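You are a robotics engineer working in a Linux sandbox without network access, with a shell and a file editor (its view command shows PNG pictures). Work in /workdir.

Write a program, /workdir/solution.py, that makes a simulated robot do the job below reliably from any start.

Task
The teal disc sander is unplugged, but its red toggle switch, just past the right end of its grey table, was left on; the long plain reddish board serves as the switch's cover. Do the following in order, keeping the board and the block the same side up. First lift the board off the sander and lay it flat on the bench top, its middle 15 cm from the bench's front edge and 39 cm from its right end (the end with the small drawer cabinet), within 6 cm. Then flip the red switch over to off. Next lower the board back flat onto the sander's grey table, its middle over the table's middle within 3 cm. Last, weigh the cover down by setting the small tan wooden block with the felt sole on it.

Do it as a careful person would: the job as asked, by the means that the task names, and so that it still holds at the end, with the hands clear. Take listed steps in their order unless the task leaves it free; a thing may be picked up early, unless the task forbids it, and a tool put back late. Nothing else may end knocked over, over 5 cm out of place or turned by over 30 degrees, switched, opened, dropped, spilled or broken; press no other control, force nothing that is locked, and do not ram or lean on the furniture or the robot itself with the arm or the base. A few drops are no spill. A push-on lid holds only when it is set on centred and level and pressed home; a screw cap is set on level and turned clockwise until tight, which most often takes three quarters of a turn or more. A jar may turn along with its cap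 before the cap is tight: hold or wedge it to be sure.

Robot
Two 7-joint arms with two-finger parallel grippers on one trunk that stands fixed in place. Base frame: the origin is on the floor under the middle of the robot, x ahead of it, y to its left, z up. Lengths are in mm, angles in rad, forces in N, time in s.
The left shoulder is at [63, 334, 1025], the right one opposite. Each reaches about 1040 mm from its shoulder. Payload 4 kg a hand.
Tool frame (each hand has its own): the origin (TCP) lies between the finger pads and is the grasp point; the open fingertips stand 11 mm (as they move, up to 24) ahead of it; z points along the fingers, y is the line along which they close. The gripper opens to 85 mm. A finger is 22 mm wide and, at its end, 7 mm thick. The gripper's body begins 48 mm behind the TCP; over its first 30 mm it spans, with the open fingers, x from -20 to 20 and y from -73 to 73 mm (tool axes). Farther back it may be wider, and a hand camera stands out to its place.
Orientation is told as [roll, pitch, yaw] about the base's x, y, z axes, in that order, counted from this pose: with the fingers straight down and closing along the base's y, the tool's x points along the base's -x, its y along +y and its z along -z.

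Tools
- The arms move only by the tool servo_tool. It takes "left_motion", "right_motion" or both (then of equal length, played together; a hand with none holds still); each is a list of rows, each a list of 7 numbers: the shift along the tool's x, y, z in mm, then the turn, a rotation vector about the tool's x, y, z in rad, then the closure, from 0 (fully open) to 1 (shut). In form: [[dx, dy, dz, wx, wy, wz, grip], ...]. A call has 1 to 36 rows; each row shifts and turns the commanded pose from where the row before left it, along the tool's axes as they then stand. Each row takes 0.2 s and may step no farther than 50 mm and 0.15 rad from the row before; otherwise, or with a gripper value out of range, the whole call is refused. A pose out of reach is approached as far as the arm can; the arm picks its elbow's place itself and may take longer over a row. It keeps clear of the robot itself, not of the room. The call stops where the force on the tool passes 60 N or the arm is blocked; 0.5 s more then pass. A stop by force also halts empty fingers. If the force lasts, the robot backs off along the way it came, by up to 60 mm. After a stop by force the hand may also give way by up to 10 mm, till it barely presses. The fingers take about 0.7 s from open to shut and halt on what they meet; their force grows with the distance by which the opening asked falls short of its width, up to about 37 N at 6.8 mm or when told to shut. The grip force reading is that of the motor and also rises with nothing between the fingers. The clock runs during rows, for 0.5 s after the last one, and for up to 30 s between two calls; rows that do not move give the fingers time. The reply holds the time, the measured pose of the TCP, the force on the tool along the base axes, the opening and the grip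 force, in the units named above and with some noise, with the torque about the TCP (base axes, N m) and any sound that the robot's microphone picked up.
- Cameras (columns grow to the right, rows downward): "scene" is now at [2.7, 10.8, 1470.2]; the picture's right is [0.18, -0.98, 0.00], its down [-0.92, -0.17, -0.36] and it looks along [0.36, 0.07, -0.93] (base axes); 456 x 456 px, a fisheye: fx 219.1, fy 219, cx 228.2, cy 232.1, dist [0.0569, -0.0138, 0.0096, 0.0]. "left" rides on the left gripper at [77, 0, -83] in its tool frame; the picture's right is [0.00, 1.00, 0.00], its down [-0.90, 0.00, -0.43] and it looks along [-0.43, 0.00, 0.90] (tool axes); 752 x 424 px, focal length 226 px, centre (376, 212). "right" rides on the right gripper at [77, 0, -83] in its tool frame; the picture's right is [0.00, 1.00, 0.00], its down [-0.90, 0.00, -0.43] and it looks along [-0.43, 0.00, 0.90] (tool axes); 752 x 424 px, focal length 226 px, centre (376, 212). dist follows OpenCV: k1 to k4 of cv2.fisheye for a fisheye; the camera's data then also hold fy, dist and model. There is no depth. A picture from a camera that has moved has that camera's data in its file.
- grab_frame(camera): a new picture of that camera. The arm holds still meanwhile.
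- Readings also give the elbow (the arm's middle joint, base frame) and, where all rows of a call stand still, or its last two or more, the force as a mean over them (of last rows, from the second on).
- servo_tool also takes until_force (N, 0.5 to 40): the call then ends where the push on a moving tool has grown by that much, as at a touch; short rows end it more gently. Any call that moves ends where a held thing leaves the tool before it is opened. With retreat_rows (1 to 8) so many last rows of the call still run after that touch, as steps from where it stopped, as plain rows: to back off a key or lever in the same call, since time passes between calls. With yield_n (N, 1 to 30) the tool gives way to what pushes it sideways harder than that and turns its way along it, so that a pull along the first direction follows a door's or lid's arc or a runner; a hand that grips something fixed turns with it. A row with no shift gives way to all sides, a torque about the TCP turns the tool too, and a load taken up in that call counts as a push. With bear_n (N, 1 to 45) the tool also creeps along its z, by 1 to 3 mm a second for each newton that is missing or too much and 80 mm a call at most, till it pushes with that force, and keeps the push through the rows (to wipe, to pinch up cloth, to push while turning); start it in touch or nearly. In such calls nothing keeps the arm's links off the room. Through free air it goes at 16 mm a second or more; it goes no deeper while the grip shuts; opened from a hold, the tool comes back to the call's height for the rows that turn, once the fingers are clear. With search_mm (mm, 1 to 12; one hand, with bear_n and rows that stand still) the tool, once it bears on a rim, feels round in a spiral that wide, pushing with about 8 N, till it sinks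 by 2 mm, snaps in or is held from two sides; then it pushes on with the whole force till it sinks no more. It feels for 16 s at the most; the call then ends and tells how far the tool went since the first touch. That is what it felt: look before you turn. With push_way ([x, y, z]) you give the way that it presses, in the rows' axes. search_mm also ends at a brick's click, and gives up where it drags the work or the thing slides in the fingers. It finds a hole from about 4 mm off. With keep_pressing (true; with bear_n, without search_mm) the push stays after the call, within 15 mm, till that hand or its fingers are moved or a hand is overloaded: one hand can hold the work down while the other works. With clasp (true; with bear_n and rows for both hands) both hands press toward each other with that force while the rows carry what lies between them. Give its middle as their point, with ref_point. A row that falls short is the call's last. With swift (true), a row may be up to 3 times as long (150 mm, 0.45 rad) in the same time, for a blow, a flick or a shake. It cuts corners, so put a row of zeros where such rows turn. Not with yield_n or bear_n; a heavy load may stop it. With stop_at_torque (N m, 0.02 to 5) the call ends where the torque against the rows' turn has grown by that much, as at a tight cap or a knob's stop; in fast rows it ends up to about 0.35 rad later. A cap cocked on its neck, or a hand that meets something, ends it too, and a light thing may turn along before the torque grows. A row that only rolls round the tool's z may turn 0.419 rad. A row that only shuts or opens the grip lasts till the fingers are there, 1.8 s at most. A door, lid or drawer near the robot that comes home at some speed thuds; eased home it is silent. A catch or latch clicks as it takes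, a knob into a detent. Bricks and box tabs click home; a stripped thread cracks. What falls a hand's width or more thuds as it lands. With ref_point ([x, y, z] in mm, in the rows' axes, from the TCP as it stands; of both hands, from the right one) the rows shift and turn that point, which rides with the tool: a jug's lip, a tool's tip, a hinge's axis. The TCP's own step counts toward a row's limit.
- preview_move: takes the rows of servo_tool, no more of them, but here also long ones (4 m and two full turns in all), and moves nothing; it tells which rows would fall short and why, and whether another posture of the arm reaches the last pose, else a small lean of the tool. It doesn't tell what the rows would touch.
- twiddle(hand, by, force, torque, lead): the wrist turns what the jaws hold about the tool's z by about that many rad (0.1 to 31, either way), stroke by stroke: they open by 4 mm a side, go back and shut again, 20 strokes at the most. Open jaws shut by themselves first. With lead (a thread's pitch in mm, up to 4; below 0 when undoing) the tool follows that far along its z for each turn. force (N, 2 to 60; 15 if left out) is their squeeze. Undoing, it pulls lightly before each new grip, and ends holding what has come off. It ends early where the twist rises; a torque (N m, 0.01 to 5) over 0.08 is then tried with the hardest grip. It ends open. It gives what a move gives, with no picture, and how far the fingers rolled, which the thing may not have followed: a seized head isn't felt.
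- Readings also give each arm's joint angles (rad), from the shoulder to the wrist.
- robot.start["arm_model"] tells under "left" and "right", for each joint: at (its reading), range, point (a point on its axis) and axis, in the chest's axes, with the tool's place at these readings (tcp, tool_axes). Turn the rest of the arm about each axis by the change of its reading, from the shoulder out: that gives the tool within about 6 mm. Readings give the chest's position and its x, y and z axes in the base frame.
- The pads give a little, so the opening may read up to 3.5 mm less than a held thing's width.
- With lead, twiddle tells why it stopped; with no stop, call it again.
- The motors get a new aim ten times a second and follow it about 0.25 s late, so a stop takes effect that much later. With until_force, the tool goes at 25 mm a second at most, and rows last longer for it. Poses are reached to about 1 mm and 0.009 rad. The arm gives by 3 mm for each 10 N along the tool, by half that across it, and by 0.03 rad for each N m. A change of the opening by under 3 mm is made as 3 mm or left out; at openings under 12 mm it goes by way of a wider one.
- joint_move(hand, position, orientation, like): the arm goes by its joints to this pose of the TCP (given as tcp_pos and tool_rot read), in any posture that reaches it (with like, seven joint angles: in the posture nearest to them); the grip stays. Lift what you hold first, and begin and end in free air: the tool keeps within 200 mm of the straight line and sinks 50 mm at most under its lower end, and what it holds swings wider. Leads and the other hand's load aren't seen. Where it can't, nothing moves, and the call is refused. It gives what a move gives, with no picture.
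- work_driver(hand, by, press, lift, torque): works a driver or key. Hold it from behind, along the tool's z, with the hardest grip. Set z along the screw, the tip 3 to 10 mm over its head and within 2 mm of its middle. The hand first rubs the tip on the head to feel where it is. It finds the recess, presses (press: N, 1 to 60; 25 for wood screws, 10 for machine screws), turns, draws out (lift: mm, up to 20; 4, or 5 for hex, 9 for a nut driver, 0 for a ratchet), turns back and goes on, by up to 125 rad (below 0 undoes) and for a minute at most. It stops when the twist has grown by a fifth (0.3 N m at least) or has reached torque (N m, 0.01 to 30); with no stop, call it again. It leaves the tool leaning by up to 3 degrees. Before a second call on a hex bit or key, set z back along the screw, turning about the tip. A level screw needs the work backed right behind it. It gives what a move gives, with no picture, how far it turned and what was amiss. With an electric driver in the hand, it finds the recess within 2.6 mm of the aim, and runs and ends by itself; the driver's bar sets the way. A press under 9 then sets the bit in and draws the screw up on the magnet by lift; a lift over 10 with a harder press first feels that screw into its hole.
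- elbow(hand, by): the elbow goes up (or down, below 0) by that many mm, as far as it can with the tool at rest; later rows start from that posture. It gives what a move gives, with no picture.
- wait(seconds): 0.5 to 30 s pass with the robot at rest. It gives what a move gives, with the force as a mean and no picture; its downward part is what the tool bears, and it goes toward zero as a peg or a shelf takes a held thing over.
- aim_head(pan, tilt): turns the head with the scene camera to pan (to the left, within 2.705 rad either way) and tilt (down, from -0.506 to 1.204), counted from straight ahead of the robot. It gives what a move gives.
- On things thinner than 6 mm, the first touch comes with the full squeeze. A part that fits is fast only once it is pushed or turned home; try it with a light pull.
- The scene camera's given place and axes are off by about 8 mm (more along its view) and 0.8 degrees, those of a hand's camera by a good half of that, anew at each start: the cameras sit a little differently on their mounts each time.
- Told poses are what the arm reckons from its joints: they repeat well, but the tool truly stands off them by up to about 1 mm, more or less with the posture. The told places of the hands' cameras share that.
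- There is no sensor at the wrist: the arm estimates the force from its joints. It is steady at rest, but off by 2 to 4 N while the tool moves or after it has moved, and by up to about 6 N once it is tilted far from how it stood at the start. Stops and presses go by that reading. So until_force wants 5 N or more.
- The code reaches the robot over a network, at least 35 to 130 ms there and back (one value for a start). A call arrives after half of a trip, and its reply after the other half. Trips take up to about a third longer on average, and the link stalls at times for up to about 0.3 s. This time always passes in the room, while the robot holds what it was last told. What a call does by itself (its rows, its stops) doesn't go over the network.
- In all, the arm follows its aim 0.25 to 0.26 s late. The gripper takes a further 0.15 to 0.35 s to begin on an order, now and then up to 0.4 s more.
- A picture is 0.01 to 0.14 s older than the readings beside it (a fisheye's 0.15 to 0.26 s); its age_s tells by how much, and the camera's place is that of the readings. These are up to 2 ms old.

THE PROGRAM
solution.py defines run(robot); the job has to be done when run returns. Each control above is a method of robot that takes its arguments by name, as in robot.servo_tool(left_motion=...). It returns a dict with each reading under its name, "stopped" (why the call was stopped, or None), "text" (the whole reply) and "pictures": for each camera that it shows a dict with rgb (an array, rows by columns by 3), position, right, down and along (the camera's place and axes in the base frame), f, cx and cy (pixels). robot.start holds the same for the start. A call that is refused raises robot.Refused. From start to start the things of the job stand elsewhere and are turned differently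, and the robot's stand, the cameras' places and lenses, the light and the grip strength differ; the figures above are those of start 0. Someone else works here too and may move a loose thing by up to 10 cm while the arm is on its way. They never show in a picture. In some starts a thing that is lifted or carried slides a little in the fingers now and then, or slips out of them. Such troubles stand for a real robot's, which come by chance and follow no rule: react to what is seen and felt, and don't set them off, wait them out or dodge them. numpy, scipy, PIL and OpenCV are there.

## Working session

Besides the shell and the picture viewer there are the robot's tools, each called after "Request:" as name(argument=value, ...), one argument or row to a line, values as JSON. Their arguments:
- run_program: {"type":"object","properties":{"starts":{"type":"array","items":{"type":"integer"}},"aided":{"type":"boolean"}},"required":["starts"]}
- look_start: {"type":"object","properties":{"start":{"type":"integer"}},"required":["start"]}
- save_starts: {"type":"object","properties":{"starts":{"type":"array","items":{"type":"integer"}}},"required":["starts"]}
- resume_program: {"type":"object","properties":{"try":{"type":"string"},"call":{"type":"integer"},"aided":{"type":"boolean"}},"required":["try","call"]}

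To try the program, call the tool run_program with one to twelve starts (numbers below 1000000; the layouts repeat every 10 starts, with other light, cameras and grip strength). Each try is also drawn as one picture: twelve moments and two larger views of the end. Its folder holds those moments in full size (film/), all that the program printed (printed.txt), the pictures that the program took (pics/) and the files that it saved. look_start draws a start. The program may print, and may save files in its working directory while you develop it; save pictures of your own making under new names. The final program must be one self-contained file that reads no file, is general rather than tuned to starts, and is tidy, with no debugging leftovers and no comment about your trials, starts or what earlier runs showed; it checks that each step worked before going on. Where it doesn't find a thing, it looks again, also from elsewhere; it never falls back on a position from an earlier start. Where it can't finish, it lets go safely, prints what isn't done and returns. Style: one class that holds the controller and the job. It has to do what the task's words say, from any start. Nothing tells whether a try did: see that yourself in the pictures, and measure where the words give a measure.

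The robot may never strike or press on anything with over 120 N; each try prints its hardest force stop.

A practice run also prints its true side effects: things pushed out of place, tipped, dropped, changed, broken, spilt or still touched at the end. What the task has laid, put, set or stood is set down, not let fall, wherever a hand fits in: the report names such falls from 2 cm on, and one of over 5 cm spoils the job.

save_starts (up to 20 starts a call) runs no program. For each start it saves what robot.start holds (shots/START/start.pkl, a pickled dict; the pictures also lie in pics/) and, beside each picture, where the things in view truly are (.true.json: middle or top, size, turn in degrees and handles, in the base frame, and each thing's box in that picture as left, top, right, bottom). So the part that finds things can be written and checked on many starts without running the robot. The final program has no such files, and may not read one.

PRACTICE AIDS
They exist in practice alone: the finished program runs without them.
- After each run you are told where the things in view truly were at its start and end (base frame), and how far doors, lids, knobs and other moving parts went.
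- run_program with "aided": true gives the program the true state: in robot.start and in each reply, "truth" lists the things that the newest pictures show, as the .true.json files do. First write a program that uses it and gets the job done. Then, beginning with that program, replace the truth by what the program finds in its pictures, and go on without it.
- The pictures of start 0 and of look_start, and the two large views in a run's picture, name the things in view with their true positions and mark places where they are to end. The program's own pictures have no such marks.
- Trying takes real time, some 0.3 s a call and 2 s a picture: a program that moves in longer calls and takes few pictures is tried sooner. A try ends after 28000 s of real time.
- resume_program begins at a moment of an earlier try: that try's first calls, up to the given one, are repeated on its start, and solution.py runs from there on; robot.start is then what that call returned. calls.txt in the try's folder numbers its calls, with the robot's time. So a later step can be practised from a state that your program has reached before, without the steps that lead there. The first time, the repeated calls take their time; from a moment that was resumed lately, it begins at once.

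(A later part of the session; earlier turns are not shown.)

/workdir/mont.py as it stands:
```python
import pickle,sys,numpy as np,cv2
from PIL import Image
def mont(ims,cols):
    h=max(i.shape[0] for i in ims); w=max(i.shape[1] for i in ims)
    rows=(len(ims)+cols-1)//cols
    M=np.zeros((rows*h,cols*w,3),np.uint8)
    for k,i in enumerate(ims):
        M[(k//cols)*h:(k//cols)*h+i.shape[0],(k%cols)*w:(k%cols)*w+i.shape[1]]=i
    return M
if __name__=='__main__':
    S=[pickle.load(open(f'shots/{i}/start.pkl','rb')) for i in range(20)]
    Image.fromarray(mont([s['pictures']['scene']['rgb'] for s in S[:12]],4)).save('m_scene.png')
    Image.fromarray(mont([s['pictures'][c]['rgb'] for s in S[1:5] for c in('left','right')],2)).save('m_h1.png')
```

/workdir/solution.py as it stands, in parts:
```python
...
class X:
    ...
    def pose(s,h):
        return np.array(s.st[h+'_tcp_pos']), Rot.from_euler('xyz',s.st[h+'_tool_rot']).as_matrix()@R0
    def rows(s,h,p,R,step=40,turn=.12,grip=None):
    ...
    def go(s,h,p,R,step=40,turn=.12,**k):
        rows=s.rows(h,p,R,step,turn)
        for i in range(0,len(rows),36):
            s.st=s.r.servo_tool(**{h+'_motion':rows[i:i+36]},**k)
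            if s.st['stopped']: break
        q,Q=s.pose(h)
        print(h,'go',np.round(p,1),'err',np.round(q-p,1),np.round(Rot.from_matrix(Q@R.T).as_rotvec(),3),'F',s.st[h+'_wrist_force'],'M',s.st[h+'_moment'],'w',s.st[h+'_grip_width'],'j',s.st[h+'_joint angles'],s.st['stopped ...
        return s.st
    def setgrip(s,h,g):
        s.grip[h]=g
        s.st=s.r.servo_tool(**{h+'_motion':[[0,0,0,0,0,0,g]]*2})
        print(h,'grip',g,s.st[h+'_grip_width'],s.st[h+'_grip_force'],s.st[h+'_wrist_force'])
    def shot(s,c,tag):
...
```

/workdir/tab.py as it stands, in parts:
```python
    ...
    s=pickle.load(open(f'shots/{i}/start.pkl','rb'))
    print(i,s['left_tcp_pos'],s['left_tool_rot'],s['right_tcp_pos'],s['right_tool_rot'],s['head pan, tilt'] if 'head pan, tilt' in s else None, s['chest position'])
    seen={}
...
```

View /workdir/v.png

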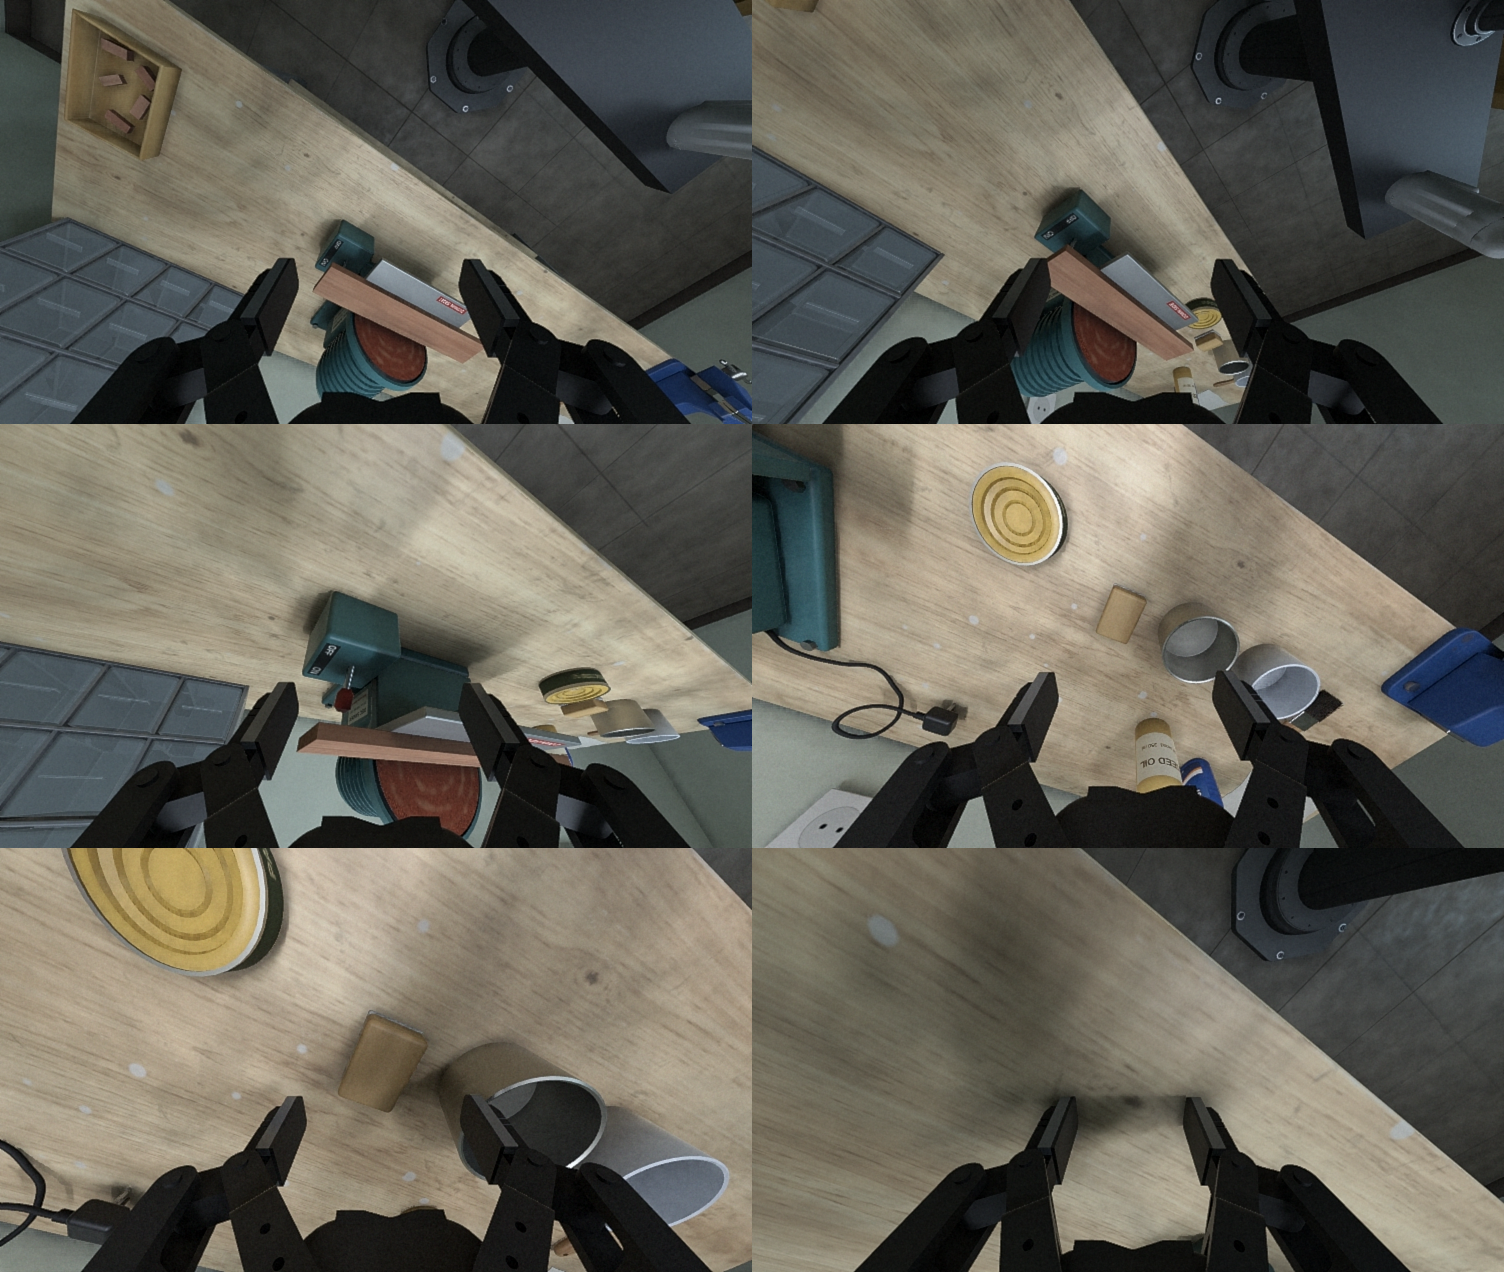

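View /workdir/runs/003_start4/film.png

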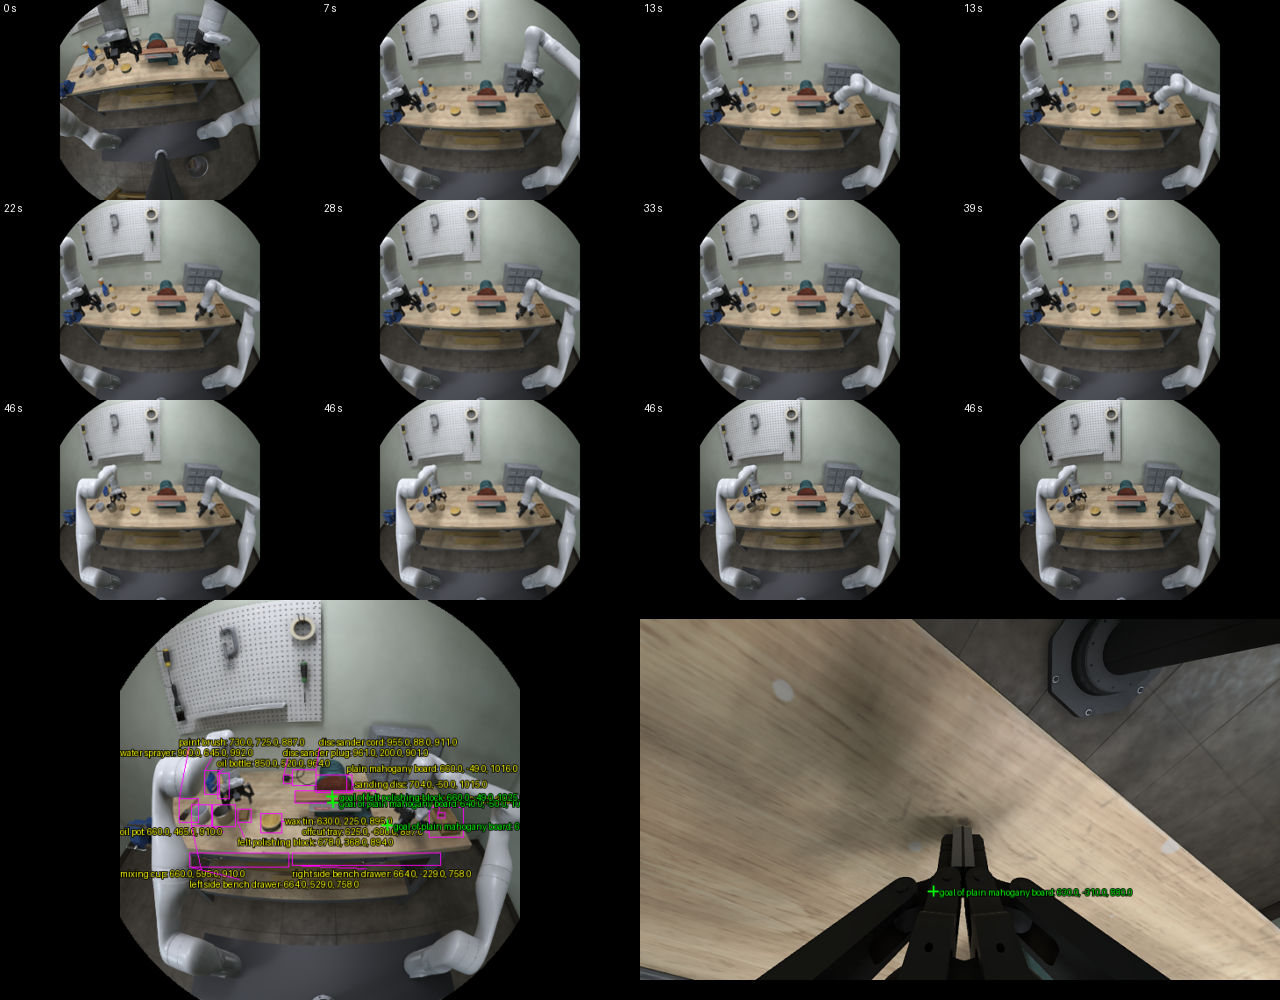

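```bash
cd /workdir; cat > aided1.py <<'E'
import numpy as np, cv2, pickle
from scipy.spatial.transform import Rotation as Rot
DOWN=np.diag([-1.,1.,-1.])
def pose(p=(0,0,0),R=np.eye(3)):
    T=np.eye(4);T[:3,:3]=R;T[:3,3]=p;return T
def turn(x=0.,y=0.,z=0.): return Rot.from_euler('xyz',[x,y,z]).as_matrix()
def tool(p,yaw,lean=0.): return pose(p,turn(0,lean,yaw)@DOWN)
def raised(T,h): return pose((0,0,h))@T
inv=np.linalg.inv
class X:
    def __init__(s,robot):
        s.r=robot; s.st=robot.start; s.grip={'left':0.,'right':0.}; s.n=0; s.truth={}
        s.note(robot.start)
    def note(s,r):
        for t in r.get('truth') or []: s.truth[t['name']]=t
        for l in r['text'].split('\n'):
            if 'sound' in l or 'click' in l or 'thud' in l or 'heard' in l: print('   SOUND',l)
        return r
    def tcp(s,h): return pose(s.st[h+'_tcp_pos'],turn(*s.st[h+'_tool_rot'])@DOWN)
    def joints(s,h,T):
        m=s.r.start['arm_model'][h]; P=np.array(m['point']); sg=1 if h=='left' else -1
        a,b,c=np.linalg.norm([P[3]-P[1],P[5]-P[3],m['tcp']-P[5]],axis=1)
        sh=np.array([P[0][0],P[0][1],P[1][2]])+s.r.start['chest position']
        w=T[:3,3]-c*T[:3,2]-sh; d=np.linalg.norm(w)
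        az=np.arctan2(w[1],w[0])
        j4=np.arccos(np.clip((d*d-a*a-b*b)/(2*a*b),-1,1))
        j2=np.arccos(w[2]/d)-np.arctan2(b*np.sin(j4),a+b*np.cos(j4))
        F=turn(0,j2+j4,az); z=F.T@T[:3,2]
        j5=np.arctan2(z[1],z[0]); j6=np.arccos(z[2])
        y=(F@turn(0,j6,j5)).T@-T[:3,1]
        j7=np.arctan2(-y[0],y[1])
        return np.array([-sg*az,j2,0,j4,sg*j5,j6,sg*j7])
    def margin(s,h,Ts):
        Q=np.array([s.joints(h,T) for T in Ts]); Q=np.unwrap(Q,axis=0)
        rg=np.array(s.r.start['arm_model'][h]['range']); rg[3,0]=0.3; rg[5,0]=0.2
        return np.minimum(Q-rg[:,0],rg[:,1]-Q).min()
    def rows(s,h,way,step,twist):
        A=s.tcp(h); out=[]
        for B in way:
            w=Rot.from_matrix(A[:3,:3].T@B[:3,:3]).as_rotvec(); d=B[:3,3]-A[:3,3]
            n=max(1,int(np.ceil(max(np.linalg.norm(d)/step,np.linalg.norm(w)/twist))))
            R=A[:3,:3]
            for i in range(n):
                out.append([*map(float,R.T@d/n),*map(float,w/n),s.grip[h]]); R=R@Rot.from_rotvec(w/n).as_matrix()
            A=B
        return out
    def rep(s,tag,h,T):
        A=s.tcp(h)
        print(f"{s.st['clock']:6.1f}",tag,h,np.round(T[:3,3]),'e',np.round(A[:3,3]-T[:3,3],1),round(Rot.from_matrix(A[:3,:3]@T[:3,:3].T).magnitude(),3),'F',s.st[h+'_wrist_force'],'w',s.st[h+'_grip_width'],'j',np.round(s.st[h+'_joint angles'],2),'plan',np.round(s.joints(h,T),2),(s.st['stopped'] or '')[:70])
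    def go(s,h,*way,step=40,twist=.13,**k):
        rows=s.rows(h,way,step,twist)
        for i in range(0,len(rows),36):
            s.st=s.note(s.r.servo_tool(**{h+'_motion':rows[i:i+36]},**k))
            if s.st['stopped']: break
        s.rep('go',h,way[-1])
    def fly(s,h,T):
        try:
            s.st=s.note(s.r.joint_move(hand=h,position=T[:3,3].tolist(),orientation=Rot.from_matrix(T[:3,:3]@DOWN).as_euler('xyz').tolist(),like=s.joints(h,T).tolist()))
        except s.r.Refused as e: print('REFUSED',e)
        s.rep('fly',h,T)
    def setgrip(s,h,g):
        s.grip[h]=g
        s.st=s.note(s.r.servo_tool(**{h+'_motion':[[0,0,0,0,0,0,g]]*2}))
        print('   grip',g,s.st[h+'_grip_width'],s.st[h+'_grip_force'],s.st[h+'_wrist_force'])
    def shot(s,c,tag):
        r=s.note(s.r.grab_frame(camera=c)); p=r['pictures'][c]
        pickle.dump(dict(pic=p,truth=dict(s.truth),cam=c,tag=tag,st={k:v for k,v in r.items() if k not in('pictures',)}),open(f'shot_{s.n:02d}_{tag}.pkl','wb'))
        s.n+=1
        print('   shot',tag,[(k[:11],s.truth[k]['centre'],s.truth[k].get('yaw'),s.truth[k].get('tilt'),s.truth[k].get('now')) for k in('plain mahogany board','felt polishing block','sander switch') if k in s.truth])
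    def thing(s,n):
        t=s.truth[n]; return pose(t.get('centre',t.get('top')),turn(0,0,np.radians(t['yaw'])))
    def eye(s,p,yaw,pitch=0.):
        T=tool((0,0,0),yaw+np.pi,0.444+pitch); T[:3,3]=np.array(p)-T[:3,:3]@[77,0,-83]; return T
def run(robot):
    x=X(robot); pi=np.pi
    park={'left':x.eye((340,380,1350),0,.3),'right':x.eye((340,-380,1350),0,.3)}
    S=x.thing('sander table'); th=np.radians(x.truth['sander table']['yaw'])
    for h in (('left','right') if th<=0 else ('right','left')): x.fly(h,park[h])
    x.st=robot.aim_head(pan=0.,tilt=.75)
    x.shot('left','park');x.shot('right','park');x.shot('scene','park')
    at=lambda u,v,z:(S@[u,v,z-1010,1])[:3]
    h='left' if th>0.3 else 'right'
    V1=x.eye(at(-60,-120,1330),th)
    x.fly(h,V1); x.shot(h,'over')
    B=x.thing('plain mahogany board')
    if B[:3,0]@S[:3,0]<0: B=B@pose(R=turn(z=pi))
    G=tool((0,-108,-6+1.5+19.5),pi/2)
    x.fly(h,S@tool((-30,-150,150),pi/2,0.2))
    x.go(h,raised(B@G,70)); x.shot(h,'hover')
    B=x.thing('plain mahogany board')
    if B[:3,0]@S[:3,0]<0: B=B@pose(R=turn(z=pi))
    x.go(h,raised(B@G,20)); x.go(h,B@G,step=5,until_force=8); x.shot(h,'atgrip')
    x.setgrip(h,1.0); x.shot(h,'gripped')
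    Bl=inv(S)@B
    x.go(h,S@pose((-6,0,5))@Bl@G,S@pose((-5,Bl[1,3],31))@G,step=8); x.shot(h,'lifted')
    goal=S@pose((-10,-260,-124),turn(z=-1.05))
    x.go(h,S@pose((-20,-200,31))@G,S@pose((-20,-260,31),turn(z=-.3))@G,raised(goal,155)@G,raised(goal,25)@G,step=25,twist=.08); x.shot(h,'low')
    x.go(h,raised(goal,-6)@G,step=3,until_force=7)
    x.setgrip(h,0.0); x.shot(h,'released')
    x.go(h,raised(goal@G,120)); x.shot(h,'above')
    x.go(h,raised(goal@G,270))
    x.fly(h,V1); x.shot(h,'over2')
    V2=x.eye(at(-20,-130,1230),th)
    x.go(h,V2); x.shot(h,'near')
    x.setgrip(h,1.0)
    def K(u,z): 
        T=S@tool((u,-122,z-1010),pi/2,-0.2); return T@pose((0,0,-24))
    x.fly(h,K(70,1130)); x.shot(h,'sw_hi')
    x.go(h,K(70,1020)); x.shot(h,'sw_hover')
    x.go(h,K(70,966),step=5,until_force=8)
    for u in (58,54,50,46,42,38,34,31):
        x.go(h,K(u,966),step=4); print('      ',x.truth.get('sander switch',{}).get('now'))
    x.go(h,K(45,970),K(45,1020)); x.shot(h,'sw_done')
    x.setgrip(h,0.0)
    x.go(h,K(45,1130))
    x.fly(h,V2); x.shot(h,'near2')
    x.go(h,x.eye(at(-20,-260,1280),th)); x.shot(h,'board2')
    def bd():
        B=x.thing('plain mahogany board')
        return B@pose(R=turn(z=pi)) if B[:3,0]@goal[:3,0]<0 else B
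    B=bd()
    x.fly(h,raised(B@G,260)); x.go(h,raised(B@G,70)); x.shot(h,'hover2'); B=bd()
    x.go(h,raised(B@G,20)); x.go(h,B@G,step=5,until_force=8)
    x.setgrip(h,1.0); x.shot(h,'gripped2')
    x.go(h,raised(B@G,20),step=8); x.shot(h,'lifted2')
    x.go(h,raised(goal,155)@G,S@pose((-20,-260,31),turn(z=-.3))@G,S@pose((-20,-200,31))@G,S@pose((0,0,31))@G,step=25,twist=.08); x.shot(h,'low2')
    x.go(h,S@pose((0,0,0))@G,step=3,until_force=7)
    x.setgrip(h,0.0)
    x.go(h,S@pose((0,0,70))@G,S@tool((-30,-150,150),pi/2,0.2))
    x.fly(h,V1); x.shot(h,'over3')
    k='right' if th<-0.3 else 'left'
    if k!=h: x.fly(h,park[h])
    x.fly(k,x.eye(at(-60,300,1330),th,.1)); x.shot(k,'blk_far')
    L=x.thing('felt polishing block')
    sh=np.array([63,334 if k=='left' else -334]); az=np.arctan2(*(L[:2,3]-sh)[::-1])
    x.fly(k,x.eye(L[:3,3]+[0,0,400],az)); 
    x.go(k,x.eye(L[:3,3]+[0,0,260],az)); x.shot(k,'blk_near')
    L=x.thing('felt polishing block'); B=x.thing('plain mahogany board')
    opts=[]
    for yaw in (0,pi,pi/2,-pi/2):
        for lean in (0,.3,.5,-.3,-.5):
            Gk=tool((0,0,-14+8+22),yaw,lean)
            for py in (0,.4,-.4,pi,pi+.4,pi-.4):
                if abs(py)>1 and lean<.25: continue
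                P=pose(B[:3,3]+[0,0,20],turn(z=th+py-yaw))
                m=x.margin(k,[raised(L@Gk,80),L@Gk,raised(L@Gk,165),raised(P@Gk,25),P@Gk,raised(P@Gk,60)])
                opts.append((min(m,.35)-.1*abs(lean)-.03*abs(np.sin(py))-.2*abs(np.sin(yaw)),m,yaw,lean,py,Gk,P))
    o=max(opts,key=lambda o:o[0]); print('block plan',o[:5]); Gk,P=o[5:]
    x.fly(k,raised(L@Gk,170)); x.setgrip(k,0.15 if abs(np.sin(o[2]))<.5 else 0)
    x.go(k,raised(L@Gk,70)); x.shot(k,'blk_hover'); L2=x.thing('felt polishing block')
    x.go(k,raised(L2@Gk,35)); x.go(k,L2@Gk,step=5,until_force=8)
    x.setgrip(k,1.0); x.shot(k,'blk_gripped')
    mid=pose(at(-60,190,1060),P[:3,:3])
    x.go(k,raised(L2@Gk,165),mid@Gk,raised(P@Gk,25),step=25,twist=.08); x.shot(k,'blk_low')
    x.go(k,raised(P@Gk,-6),step=3,until_force=6)
    x.setgrip(k,0.15 if abs(np.sin(o[2]))<.5 else 0)
    x.go(k,raised(P@Gk,60)); x.shot(k,'blk_done'); x.setgrip(k,0)
    x.go(k,pose(S[:3,:3]@[-80,0,130])@P@Gk)
    x.fly(k,x.eye(at(-100,40,1300),th,.1)); x.shot(k,'end')
    x.fly(k,park[k])
E
cp aided1.py solution.py
```

```text
(no output)
```

Request:
run_program(
  starts=[7],
  aided=true,
)

```text
start 7: the program ran to its end; ended at 176 s after 97 calls; force stops 0; side effects: felt pad tipped; felt pad on the floor; stock was dropped, not set down; felt pad was dropped, not set down; stock doesn't lie flat; plain mahogany board was let fall 5 cm into its place; picture: runs/004_start7/film.png
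truly, at the start (base frame, mm): plain mahogany board middle [668.0, -50.0, 1016.0], turned 0.0 degrees; side bench top top [788.0, 30.0, 880.0], turned -90.0 degrees; sander switch middle [682.0, -172.0, 966.0], turned to 24.0 degrees (shut -24.0, open 24.0); sander table top [640.0, -50.0, 1010.0], turned 0.0 degrees; felt polishing block middle [518.0, 386.0, 894.0], turned -58.0 degrees; wax tin middle [591.0, 260.0, 895.0], turned -90.0 degrees; sanding disc middle [704.0, -50.0, 1015.0], turned to 0.0 degrees (shut 0.0, open 360.0)
truly, at the end (base frame, mm): plain mahogany board middle [613.0, -265.0, 958.0], turned 2.0 degrees; sander switch middle [658.0, -172.0, 966.0], turned to -24.0 degrees (shut -24.0, open 24.0); sander table top [640.0, -50.0, 1010.0], turned 0.0 degrees; felt polishing block middle [131.0, 548.0, 22.0], turned 43.0 degrees; wax tin middle [591.0, 260.0, 895.0], turned -90.0 degrees
truly, parts that move: sander switch turns from -24 (shut) to 24 (open) degrees: 24 at the start, -24 to 24 on the way, -24 at the end; sanding disc turns from 0 (shut) to 360 (open) degrees: 0 at the start, 0 to 0 on the way, 0 at the end; right side bench drawer slides from 0 (shut) to 385 (open) mm: 0 at the start, 0 to 0 on the way, 0 at the end; top left small parts cabinet drawer slides from 0 (shut) to 125 (open) mm: 0 at the start, 0 to 0 on the way, 0 at the end; middle left small parts cabinet drawer slides from 0 (shut) to 125 (open) mm: 0 at the start, 0 to 0 on the way, 0 at the end; bottom left small parts cabinet drawer slides from 0 (shut) to 125 (open) mm: 0 at the start, 0 to 0 on the way, 0 at the end; top second small parts cabinet drawer slides from 0 (shut) to 125 (open) mm: 0 at the start, 0 to 0 on the way, 0 at the end; middle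 second small parts cabinet drawer slides from 0 (shut) to 125 (open) mm: 0 at the start, 0 to 0 on the way, 0 at the end
518.0, 386.0, 894.0], -58.0, 0, None), ('sander swit', [658.0, -172.0, 966.0], None, None, -24.0)]
 131.5 go left [518. 386. 945.] e [-0.3 -0.3  0.9] 0.002 F [-0.7, 0.1, -0.6] w 72.5 j [-0.14  0.45 -0.02  1.61  0.01  1.08  1.13] plan [-0.12  0.45  0.    1.61  0.    1.08  1.13] 
 133.6 go left [518. 386. 910.] e [-0.1  0.  -0.6] 0.007 F [-0.6, 0.9, 0.4] w 72.5 j [-0.14  0.5  -0.02  1.67  0.01  0.98  1.12] plan [-0.12  0.5   0.    1.67  0.    0.98  1.13] 
   grip 1.0 44.9 49.9 [-0.6, 1.2, 0.3]
   shot blk_gripped [('plain mahog', [613.0, -256.0, 961.0], 2.0, 28, None), ('felt polish', [517.0, 386.0, 894.0], -58.0, 0, None), ('sander swit', [658.0, -172.0, 966.0], None, None, -24.0)]
 145.6 go left [ 613. -256. 1022.] e [-19.4 207.4  27. ] 0.007 F [-1.4, 1.2, 0.2] w 44.9 j [ 0.6   1.08 -0.4   0.08  0.38  2.    2.51] plan [0.81 1.21 0.   0.   0.   1.93 2.33] 
   shot blk_low [('plain mahog', [613.0, -256.0, 961.0], 2.0, 28, None), ('felt polish', [594.0, -49.0, 1029.0], 180.0, 1, None), ('sander swit', [658.0, -172.0, 966.0], None, None, -24.0)]
 154.3 go left [ 613. -256.  991.] e [-32.6 188.2  53.9] 0.025 F [-1.9, -1.3, 5.8] w 44.9 j [ 0.65  1.1  -0.27  0.04  0.28  2.02  2.5 ] plan [0.81 1.24 0.   0.   0.   1.9  2.33] stopped in row 3 (left hand): the force on the tool changed by as much
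   SOUND heard: thud
   grip 0.15 72.9 0.0 [-2.3, -1.7, -2.5]
 157.5 go left [ 613. -256. 1057.] e [-29.3 182.7 -11.7] 0.014 F [-1.0, 1.0, 1.3] w 72.9 j [ 0.65  1.09 -0.29  0.05  0.28  1.99  2.48] plan [0.81 1.17 0.   0.   0.   1.97 2.33] 
   shot blk_done [('plain mahog', [613.0, -262.0, 959.0], 2.0, 27, None), ('felt polish', [131.0, 548.0, 23.0], 43.0, 91, None), ('sander swit', [658.0, -172.0, 966.0], None, None, -24.0)]
   grip 0 85.1 0.0 [-1.0, 1.0, 1.5]
 159.9 go left [ 533. -256. 1127.] e [ 50.6 181.5 -81.8] 0.016 F [-1.2, 0.4, 0.7] w 85.1 j [ 0.65  1.1  -0.29  0.04  0.29  2.    2.48] plan [0.89 1.07 0.   0.   0.   2.07 2.25] 
 170.3 fly left [ 517.  -10. 1189.] e [ 0.2  0.4 -0.2] 0.007 F [-1.5, 1.7, 0.2] w 85.1 j [ 0.87  0.34  0.03  1.13  0.4   1.31 -0.87] plan [ 0.85  0.34  0.    1.13  0.41  1.32 -0.89] 
   shot end [('plain mahog', [613.0, -265.0, 958.0], 2.0, 27, None), ('felt polish', [131.0, 548.0, 22.0], 43.0, 90, None), ('sander swit', [658.0, -172.0, 966.0], None, None, -24.0)]
 175.5 fly left [ 340.  380. 1237.] e [-0.2  0.2 -0.2] 0.004 F [-0.6, 0.6, 0.3] w 85.1 j [-0.58 -0.55  0.02  1.86 -0.41  1.21  0.62] plan [-0.62 -0.54  0.    1.86 -0.43  1.22  0.64]
```

```bash
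cd /workdir; sed -e "s/('felt polish[^)]*)//; s/('sander swit[^)]*)//; s/plan \[[^]]*\]//; s/'plain mahog', //; s/  */ /g" runs/004_start7/printed.txt | cut -c1-190 | head -88
```

```text
 6.2 fly left [ 340. 380. 1237.] e [ 0.1 -0.1 0.4] 0.002 F [-3.3, 0.1, 0.6] w 85.1 j [-0.58 -0.55 0.01 1.86 -0.41 1.21 0.62] 
 12.8 fly right [ 340. -380. 1237.] e [-0.2 0.2 -0.2] 0.002 F [-0.6, 2.0, -1.0] w 85.1 j [-0.59 -0.55 0.01 1.86 -0.42 1.21 0.62] 
 shot park [([668.0, -50.0, 1016.0], 0.0, 0, None), , ]
 shot park [([668.0, -50.0, 1016.0], 0.0, 0, None), , ]
 shot park [([668.0, -50.0, 1016.0], 0.0, 0, None), , ]
 18.0 fly right [ 546. -170. 1222.] e [ 0.2 0.2 -0.7] 0.004 F [-0.9, -0.2, -1.0] w 85.1 j [ 0.39 0.2 -0.04 1.17 0.19 1.38 -0.43] 
 shot over [([668.0, -50.0, 1016.0], 0.0, 0, None), , ]
REFUSED it found no way there; nothing moved
 18.0 fly right [ 610. -200. 1160.] e [-63.7 30.2 61.3] 1.586 F [-0.9, -0.2, -1.0] w 85.1 j [ 0.39 0.2 -0.04 1.17 0.19 1.38 -0.43] 
 21.4 go right [ 668. -158. 1101.] e [-5.6 -0.5 5.5] 0.067 F [0.9, 0.0, -0.5] w 85.1 j [ 0.3 0.95 0.15 0.13 -0.12 2.04 -1.77] 
 shot hover [([668.0, -50.0, 1016.0], 0.0, 0, None), , ]
 22.7 go right [ 668. -158. 1051.] e [-0.4 -0.2 0.1] 0.005 F [-0.5, -0.1, -1.4] w 85.1 j [ 0.28 0.89 0.06 0.46 -0.05 1.8 -1.83] 
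 24.3 go right [ 668. -158. 1031.] e [-0.1 -0.1 0.3] 0.003 F [0.3, 0.1, 1.1] w 85.1 j [ 0.29 0.86 0.06 0.58 -0.04 1.7 -1.83] 
 shot atgrip [([668.0, -50.0, 1016.0], 0.0, 0, None), , ]
 grip 1.0 60.0 50.8 [-0.3, 0.4, 0.3]
 shot gripped [([668.0, -50.0, 1016.0], 0.0, 0, None), , ]
 28.5 go right [ 635. -158. 1056.] e [ 0. -0.3 -0.4] 0.006 F [1.3, 0.7, -2.5] w 60.0 j [ 0.31 0.75 0.06 0.72 -0.04 1.67 -1.84] 
 shot lifted [([635.0, -50.0, 1040.0], 0.0, 0, None), , ]
 30.4 go right [ 536. -364. 926.] e [ 87.7 55.4 129.9] 1.053 F [-0.8, 1.2, -0.2] w 48.8 j [ 0.06 0.64 0.07 0.92 -0.05 1.58 -1.57] stopped in row 7 (right hand): the held thing left the tool;
 shot low [([631.0, -249.0, 963.0], -3.0, 29, None), , ]
 44.5 go right [ 536. -364. 895.] e [5.1 1.9 8.9] 0.029 F [1.0, 0.2, 1.0] w 0.0 j [ 0.14 0.55 0.32 1.62 -0.2 1. -2.35] stopped in row 28 (right hand): the force on the tool changed by as mu
 grip 0.0 85.1 0.1 [1.4, -0.6, -0.8]
 shot released [([631.0, -249.0, 963.0], -3.0, 29, None), , ]
 47.7 go right [ 536. -364. 1021.] e [-0. -1. 0.5] 0.004 F [0.5, 0.2, -0.3] w 85.1 j [ 0.16 0.43 0.37 1.4 -0.16 1.34 -2.4 ] 
 shot above [([631.0, -249.0, 963.0], -3.0, 29, None), , ]
 49.1 go right [ 536. -364. 1171.] e [-0.2 0.7 0.1] 0.005 F [-0.6, 0.3, -0.9] w 85.1 j [ 0.14 0.42 0.39 0.94 -0.16 1.8 -2.44] 
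 55.7 fly right [ 546. -170. 1222.] e [-0.2 0. 0.1] 0.003 F [-0.2, 1.0, -0.7] w 85.1 j [ 0.38 0.19 -0.06 1.17 0.2 1.37 -0.43] 
 shot over2 [([631.0, -249.0, 963.0], -3.0, 29, None), , ]
 57.0 go right [ 586. -180. 1122.] e [ 0.5 -0.3 -0.6] 0.004 F [-0.6, 1.3, -0.3] w 85.1 j [ 0.37 0.26 0.02 1.4 0.17 1.07 -0.41] 
 shot near [([631.0, -249.0, 963.0], -3.0, 29, None), , ]
 grip 1.0 0.0 40.9 [-0.3, 1.2, -0.3]
REFUSED it found no way there; nothing moved
 59.0 fly right [ 710. -177. 1154.] e [-123.5 -3.4 -31.8] 1.671 F [-0.3, 1.2, -0.3] w 0.0 j [ 0.37 0.26 0.02 1.4 0.17 1.06 -0.41] 
 shot sw_hi [([631.0, -249.0, 963.0], -3.0, 29, None), , ]
 62.5 go right [ 710. -177. 1044.] e [0.2 0.4 0.5] 0.006 F [0.4, -0.3, 0.4] w 0.0 j [ 0.16 1.01 0.16 0.23 -0.36 1.87 -1.75] 
 shot sw_hover [([631.0, -249.0, 963.0], -3.0, 29, None), , ]
 65.3 go right [ 710. -177. 990.] e [ 0.1 0.8 -0. ] 0.005 F [0.0, 1.1, 1.7] w 0.0 j [ 0.18 0.95 0.17 0.56 -0.34 1.62 -1.68] 
 66.7 go right [ 698. -177. 990.] e [3.9 0.7 3.8] 0.011 F [9.2, 2.6, 2.0] w 0.0 j [ 0.19 0.91 0.17 0.62 -0.33 1.59 -1.66] 
 16.7
 67.9 go right [ 694. -177. 990.] e [-2.6 -1.9 -0.2] 0.014 F [1.6, -0.9, 4.4] w 0.0 j [ 0.19 0.89 0.17 0.67 -0.33 1.58 -1.66] 
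 -0.5
 68.6 go right [ 690. -177. 990.] e [ 0.4 -1.8 0.2] 0.004 F [3.2, -2.5, 4.9] w 0.0 j [ 0.19 0.87 0.17 0.7 -0.33 1.56 -1.66] 
 -1.6
 SOUND heard: click
 69.6 go right [ 686. -177. 990.] e [-0.2 -0.6 0.7] 0.008 F [3.4, -4.2, 4.6] w 0.0 j [ 0.2 0.85 0.17 0.75 -0.32 1.52 -1.64] 
 -24.0
 70.4 go right [ 682. -177. 990.] e [ 0.3 -0.3 0.9] 0.006 F [3.0, -5.1, 5.1] w 0.0 j [ 0.2 0.85 0.17 0.76 -0.33 1.53 -1.65] 
 -24.0
 71.3 go right [ 678. -177. 990.] e [ 0.6 -0.3 1.2] 0.006 F [4.3, -4.9, 7.7] w 0.0 j [ 0.21 0.83 0.17 0.79 -0.32 1.51 -1.65] 
 -24.0
 72.3 go right [ 674. -177. 990.] e [ 1.6 -0.2 1.1] 0.002 F [6.8, -3.4, 8.0] w 0.0 j [ 0.21 0.82 0.17 0.81 -0.32 1.5 -1.64] 
 -24.0
 73.5 go right [ 671. -177. 990.] e [ 4.3 -0.2 1.3] 0.011 F [17.1, -1.9, 7.9] w 0.0 j [ 0.21 0.81 0.17 0.83 -0.32 1.48 -1.64] 
 -24.0
 74.7 go right [ 685. -177. 1044.] e [-6.7 4.9 -8.9] 0.016 F [-0.2, -1.0, -0.6] w 0.0 j [ 0.2 0.86 0.17 0.59 -0.32 1.69 -1.7 ] 
 shot sw_done [([622.0, -250.0, 962.0], -1.0, 29, None), , ]
 grip 0.0 85.1 0.0 [0.3, -0.7, -0.1]
 79.2 go right [ 685. -177. 1154.] e [ -4.2 2.3 -51.2] 0.005 F [-0.2, 0.8, -0.6] w 85.1 j [ 0.15 1.01 0.02 0.04 -0.25 2.05 -1.82] 
 84.1 fly right [ 586. -180. 1122.] e [-0. -0.1 0.2] 0.005 F [0.9, 0.7, -0.7] w 85.1 j [ 0.34 0.26 -0.03 1.41 0.18 1.06 -0.43] 
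 shot near2 [([615.0, -252.0, 962.0], 1.0, 28, None), , ]
 85.5 go right [ 586. -310. 1172.] e [ 0.3 0. -0.4] 0.007 F [-1.3, 2.0, -1.5] w 85.1 j [ 0.06 0.19 0.02 1.34 0.01 1.17 -0.04] 
 shot board2 [([615.0, -252.0, 962.0], 1.0, 28, None), , ]
REFUSED it found no way there; nothing moved
 85.5 fly right [ 617. -360. 1237.] e [-30.5 50. -65.4] 1.608 F [-1.3, 2.0, -1.5] w 85.1 j [ 0.06 0.19 0.02 1.34 0.01 1.17 -0.04] 
 88.9 go right [ 617. -360. 1047.] e [ 0.2 -0.6 0.5] 0.007 F [-0.6, 0.4, 0.3] w 85.1 j [ 0.09 0.62 0.3 0.99 -0.17 1.55 -1.39] 
 shot hover2 [([615.0, -252.0, 962.0], 1.0, 28, None), , ]
 90.1 go right [ 617. -360. 997.] e [-0.4 0.5 0.7] 0.007 F [-1.0, 1.7, 0.0] w 85.1 j [ 0.09 0.63 0.29 1.14 -0.18 1.39 -1.37] 
 91.7 go right [ 617. -360. 977.] e [ 0.9 0.2 -0.4] 0.006 F [-0.5, 0.2, 1.2] w 85.1 j [ 0.1 0.65 0.3 1.17 -0.18 1.35 -1.38] 
 grip 1.0 0.0 40.3 [-0.5, 0.3, 1.2]
 shot gripped2 [([615.0, -252.0, 962.0], 1.0, 28, None), , ]
 95.1 go right [ 617. -360. 997.] e [ 0.1 -0. 0.3] 0.006 F [0.0, -0.8, -1.6] w 0.0 j [ 0.1 0.64 0.3 1.13 -0.17 1.4 -1.38] 
 shot lifted2 [([615.0, -252.0, 962.0], 1.0, 28, None), , ]
 103.7 go right [ 640. -158. 1056.] e [-1. -1.3 1.4] 0.008 F [0.2, 1.1, -0.7] w 0.0 j [ 0.39 0.76 0.3 0.7 -0.21 1.69 -1.76] 
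 shot low2 [([615.0, -252.0, 962.0], 1.0, 28, None), , ]
 105.6 go right [ 640. -158. 1025.] e [-0.5 -1. 23.2] 0.008 F [-1.2, 0.5, 0.4] w 0.0 j [ 0.38 0.76 0.3 0.73 -0.21 1.67 -1.76] stopped in row 6 (right hand): the force on the tool changed by 
 grip 0.0 85.1 0.0 [-1.3, 0.8, -0.2]
 109.0 go right [ 610. -200. 1160.] e [ 2.3 4. -9.1] 0.029 F [-0.1, 1.6, -1.0] w 85.1 j [ 0.38 0.78 0.26 0.36 -0.01 2.04 -1.76] 
 113.6 fly right [ 546. -170. 1222.] e [-0.1 0.6 0. ] 0.004 F [0.4, -0.1, -2.2] w 85.1 j [ 0.41 0.19 -0.02 1.18 0.19 1.37 -0.43] 
 shot over3 [([613.0, -256.0, 961.0], 2.0, 28, None), , ]
 117.5 fly right [ 340. -380. 1237.] e [-0.6 0.2 -0.5] 0.004 F [0.1, 0.9, -1.9] w 85.1 j [-0.59 -0.55 0.01 1.86 -0.41 1.21 0.63] 
 120.8 fly left [ 557. 250. 1219.] e [ 0.3 -0.8 -0.2] 0.004 F [-3.2, -0.7, 1.7] w 85.1 j [ 0.13 0.09 -0.11 1.36 0.14 1.17 -0.26] 
 shot blk_far [([613.0, -256.0, 961.0], 2.0, 28, None), , ]
 122.6 fly left [ 484. 382. 1186.] e [ 0.2 -0.1 -0.4] 0.003 F [-1.0, -0.7, 1.5] w 85.1 j [-0.07 -0.05 0.06 1.56 0. 1.19 0.01] 
 124.0 go left [ 484. 382. 1046.] e [-0.9 0.2 0.3] 0.004 F [-2.5, 0.4, -1.0] w 85.1 j [-0.08 0. 0.05 1.96 -0. 0.74 0.02] 
 shot blk_near [([613.0, -256.0, 961.0], 2.0, 28, None), , ]
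block plan (np.float64(-0.3), np.float64(-0.3), 3.141592653589793, 0, 0)
 128.1 fly left [ 518. 386. 1080.] e [ 0.3 0. -0.3] 0.002 F [0.6, 0.2, 2.5] w 85.1 j [-0.13 0.36 -0.02 1.3 0. 1.48 1.13] 
 grip 0.15 72.5 0.0 [0.5, 0.1, 2.3]
```

```bash
cd /workdir; cat > sh.py <<'E'
import sys,glob,pickle,numpy as np,cv2
from PIL import Image
from mont import mont
# usage: sh.py cols run:tag,tag ...
ims=[]
for a in sys.argv[2:]:
    r,tags=a.split(':')
    for t in tags.split(','):
        for f in sorted(glob.glob(f'runs/{r}*/shot_*_{t}.pkl')):
            d=pickle.load(open(f,'rb')); im=d['pic']['rgb'].copy()
            cv2.putText(im,f.split('/')[1]+' '+t,(5,15),0,.5,(255,255,0),1); ims.append(im)
Image.fromarray(mont(ims,int(sys.argv[1]))).save('v.png')
E
python3 sh.py 2 004:over,hover,gripped,lifted,low,near; sed -n 1,22p runs/004_start7/calls.txt | cut -c1-200
```

```text
1 6.2 s joint_move
2 12.8 s joint_move
3 14.0 s aim_head
4 14.1 s grab_frame
5 14.2 s grab_frame
6 14.2 s grab_frame
7 18.0 s joint_move
8 18.1 s grab_frame
9 21.4 s servo_tool
10 21.4 s grab_frame
11 22.7 s servo_tool
12 24.3 s servo_tool
13 24.3 s grab_frame
14 26.6 s servo_tool
15 26.7 s grab_frame
16 28.5 s servo_tool
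17 28.5 s grab_frame
18 30.4 s servo_tool
19 30.5 s grab_frame
20 38.3 s servo_tool
21 44.5 s servo_tool
22 46.2 s servo_tool
```

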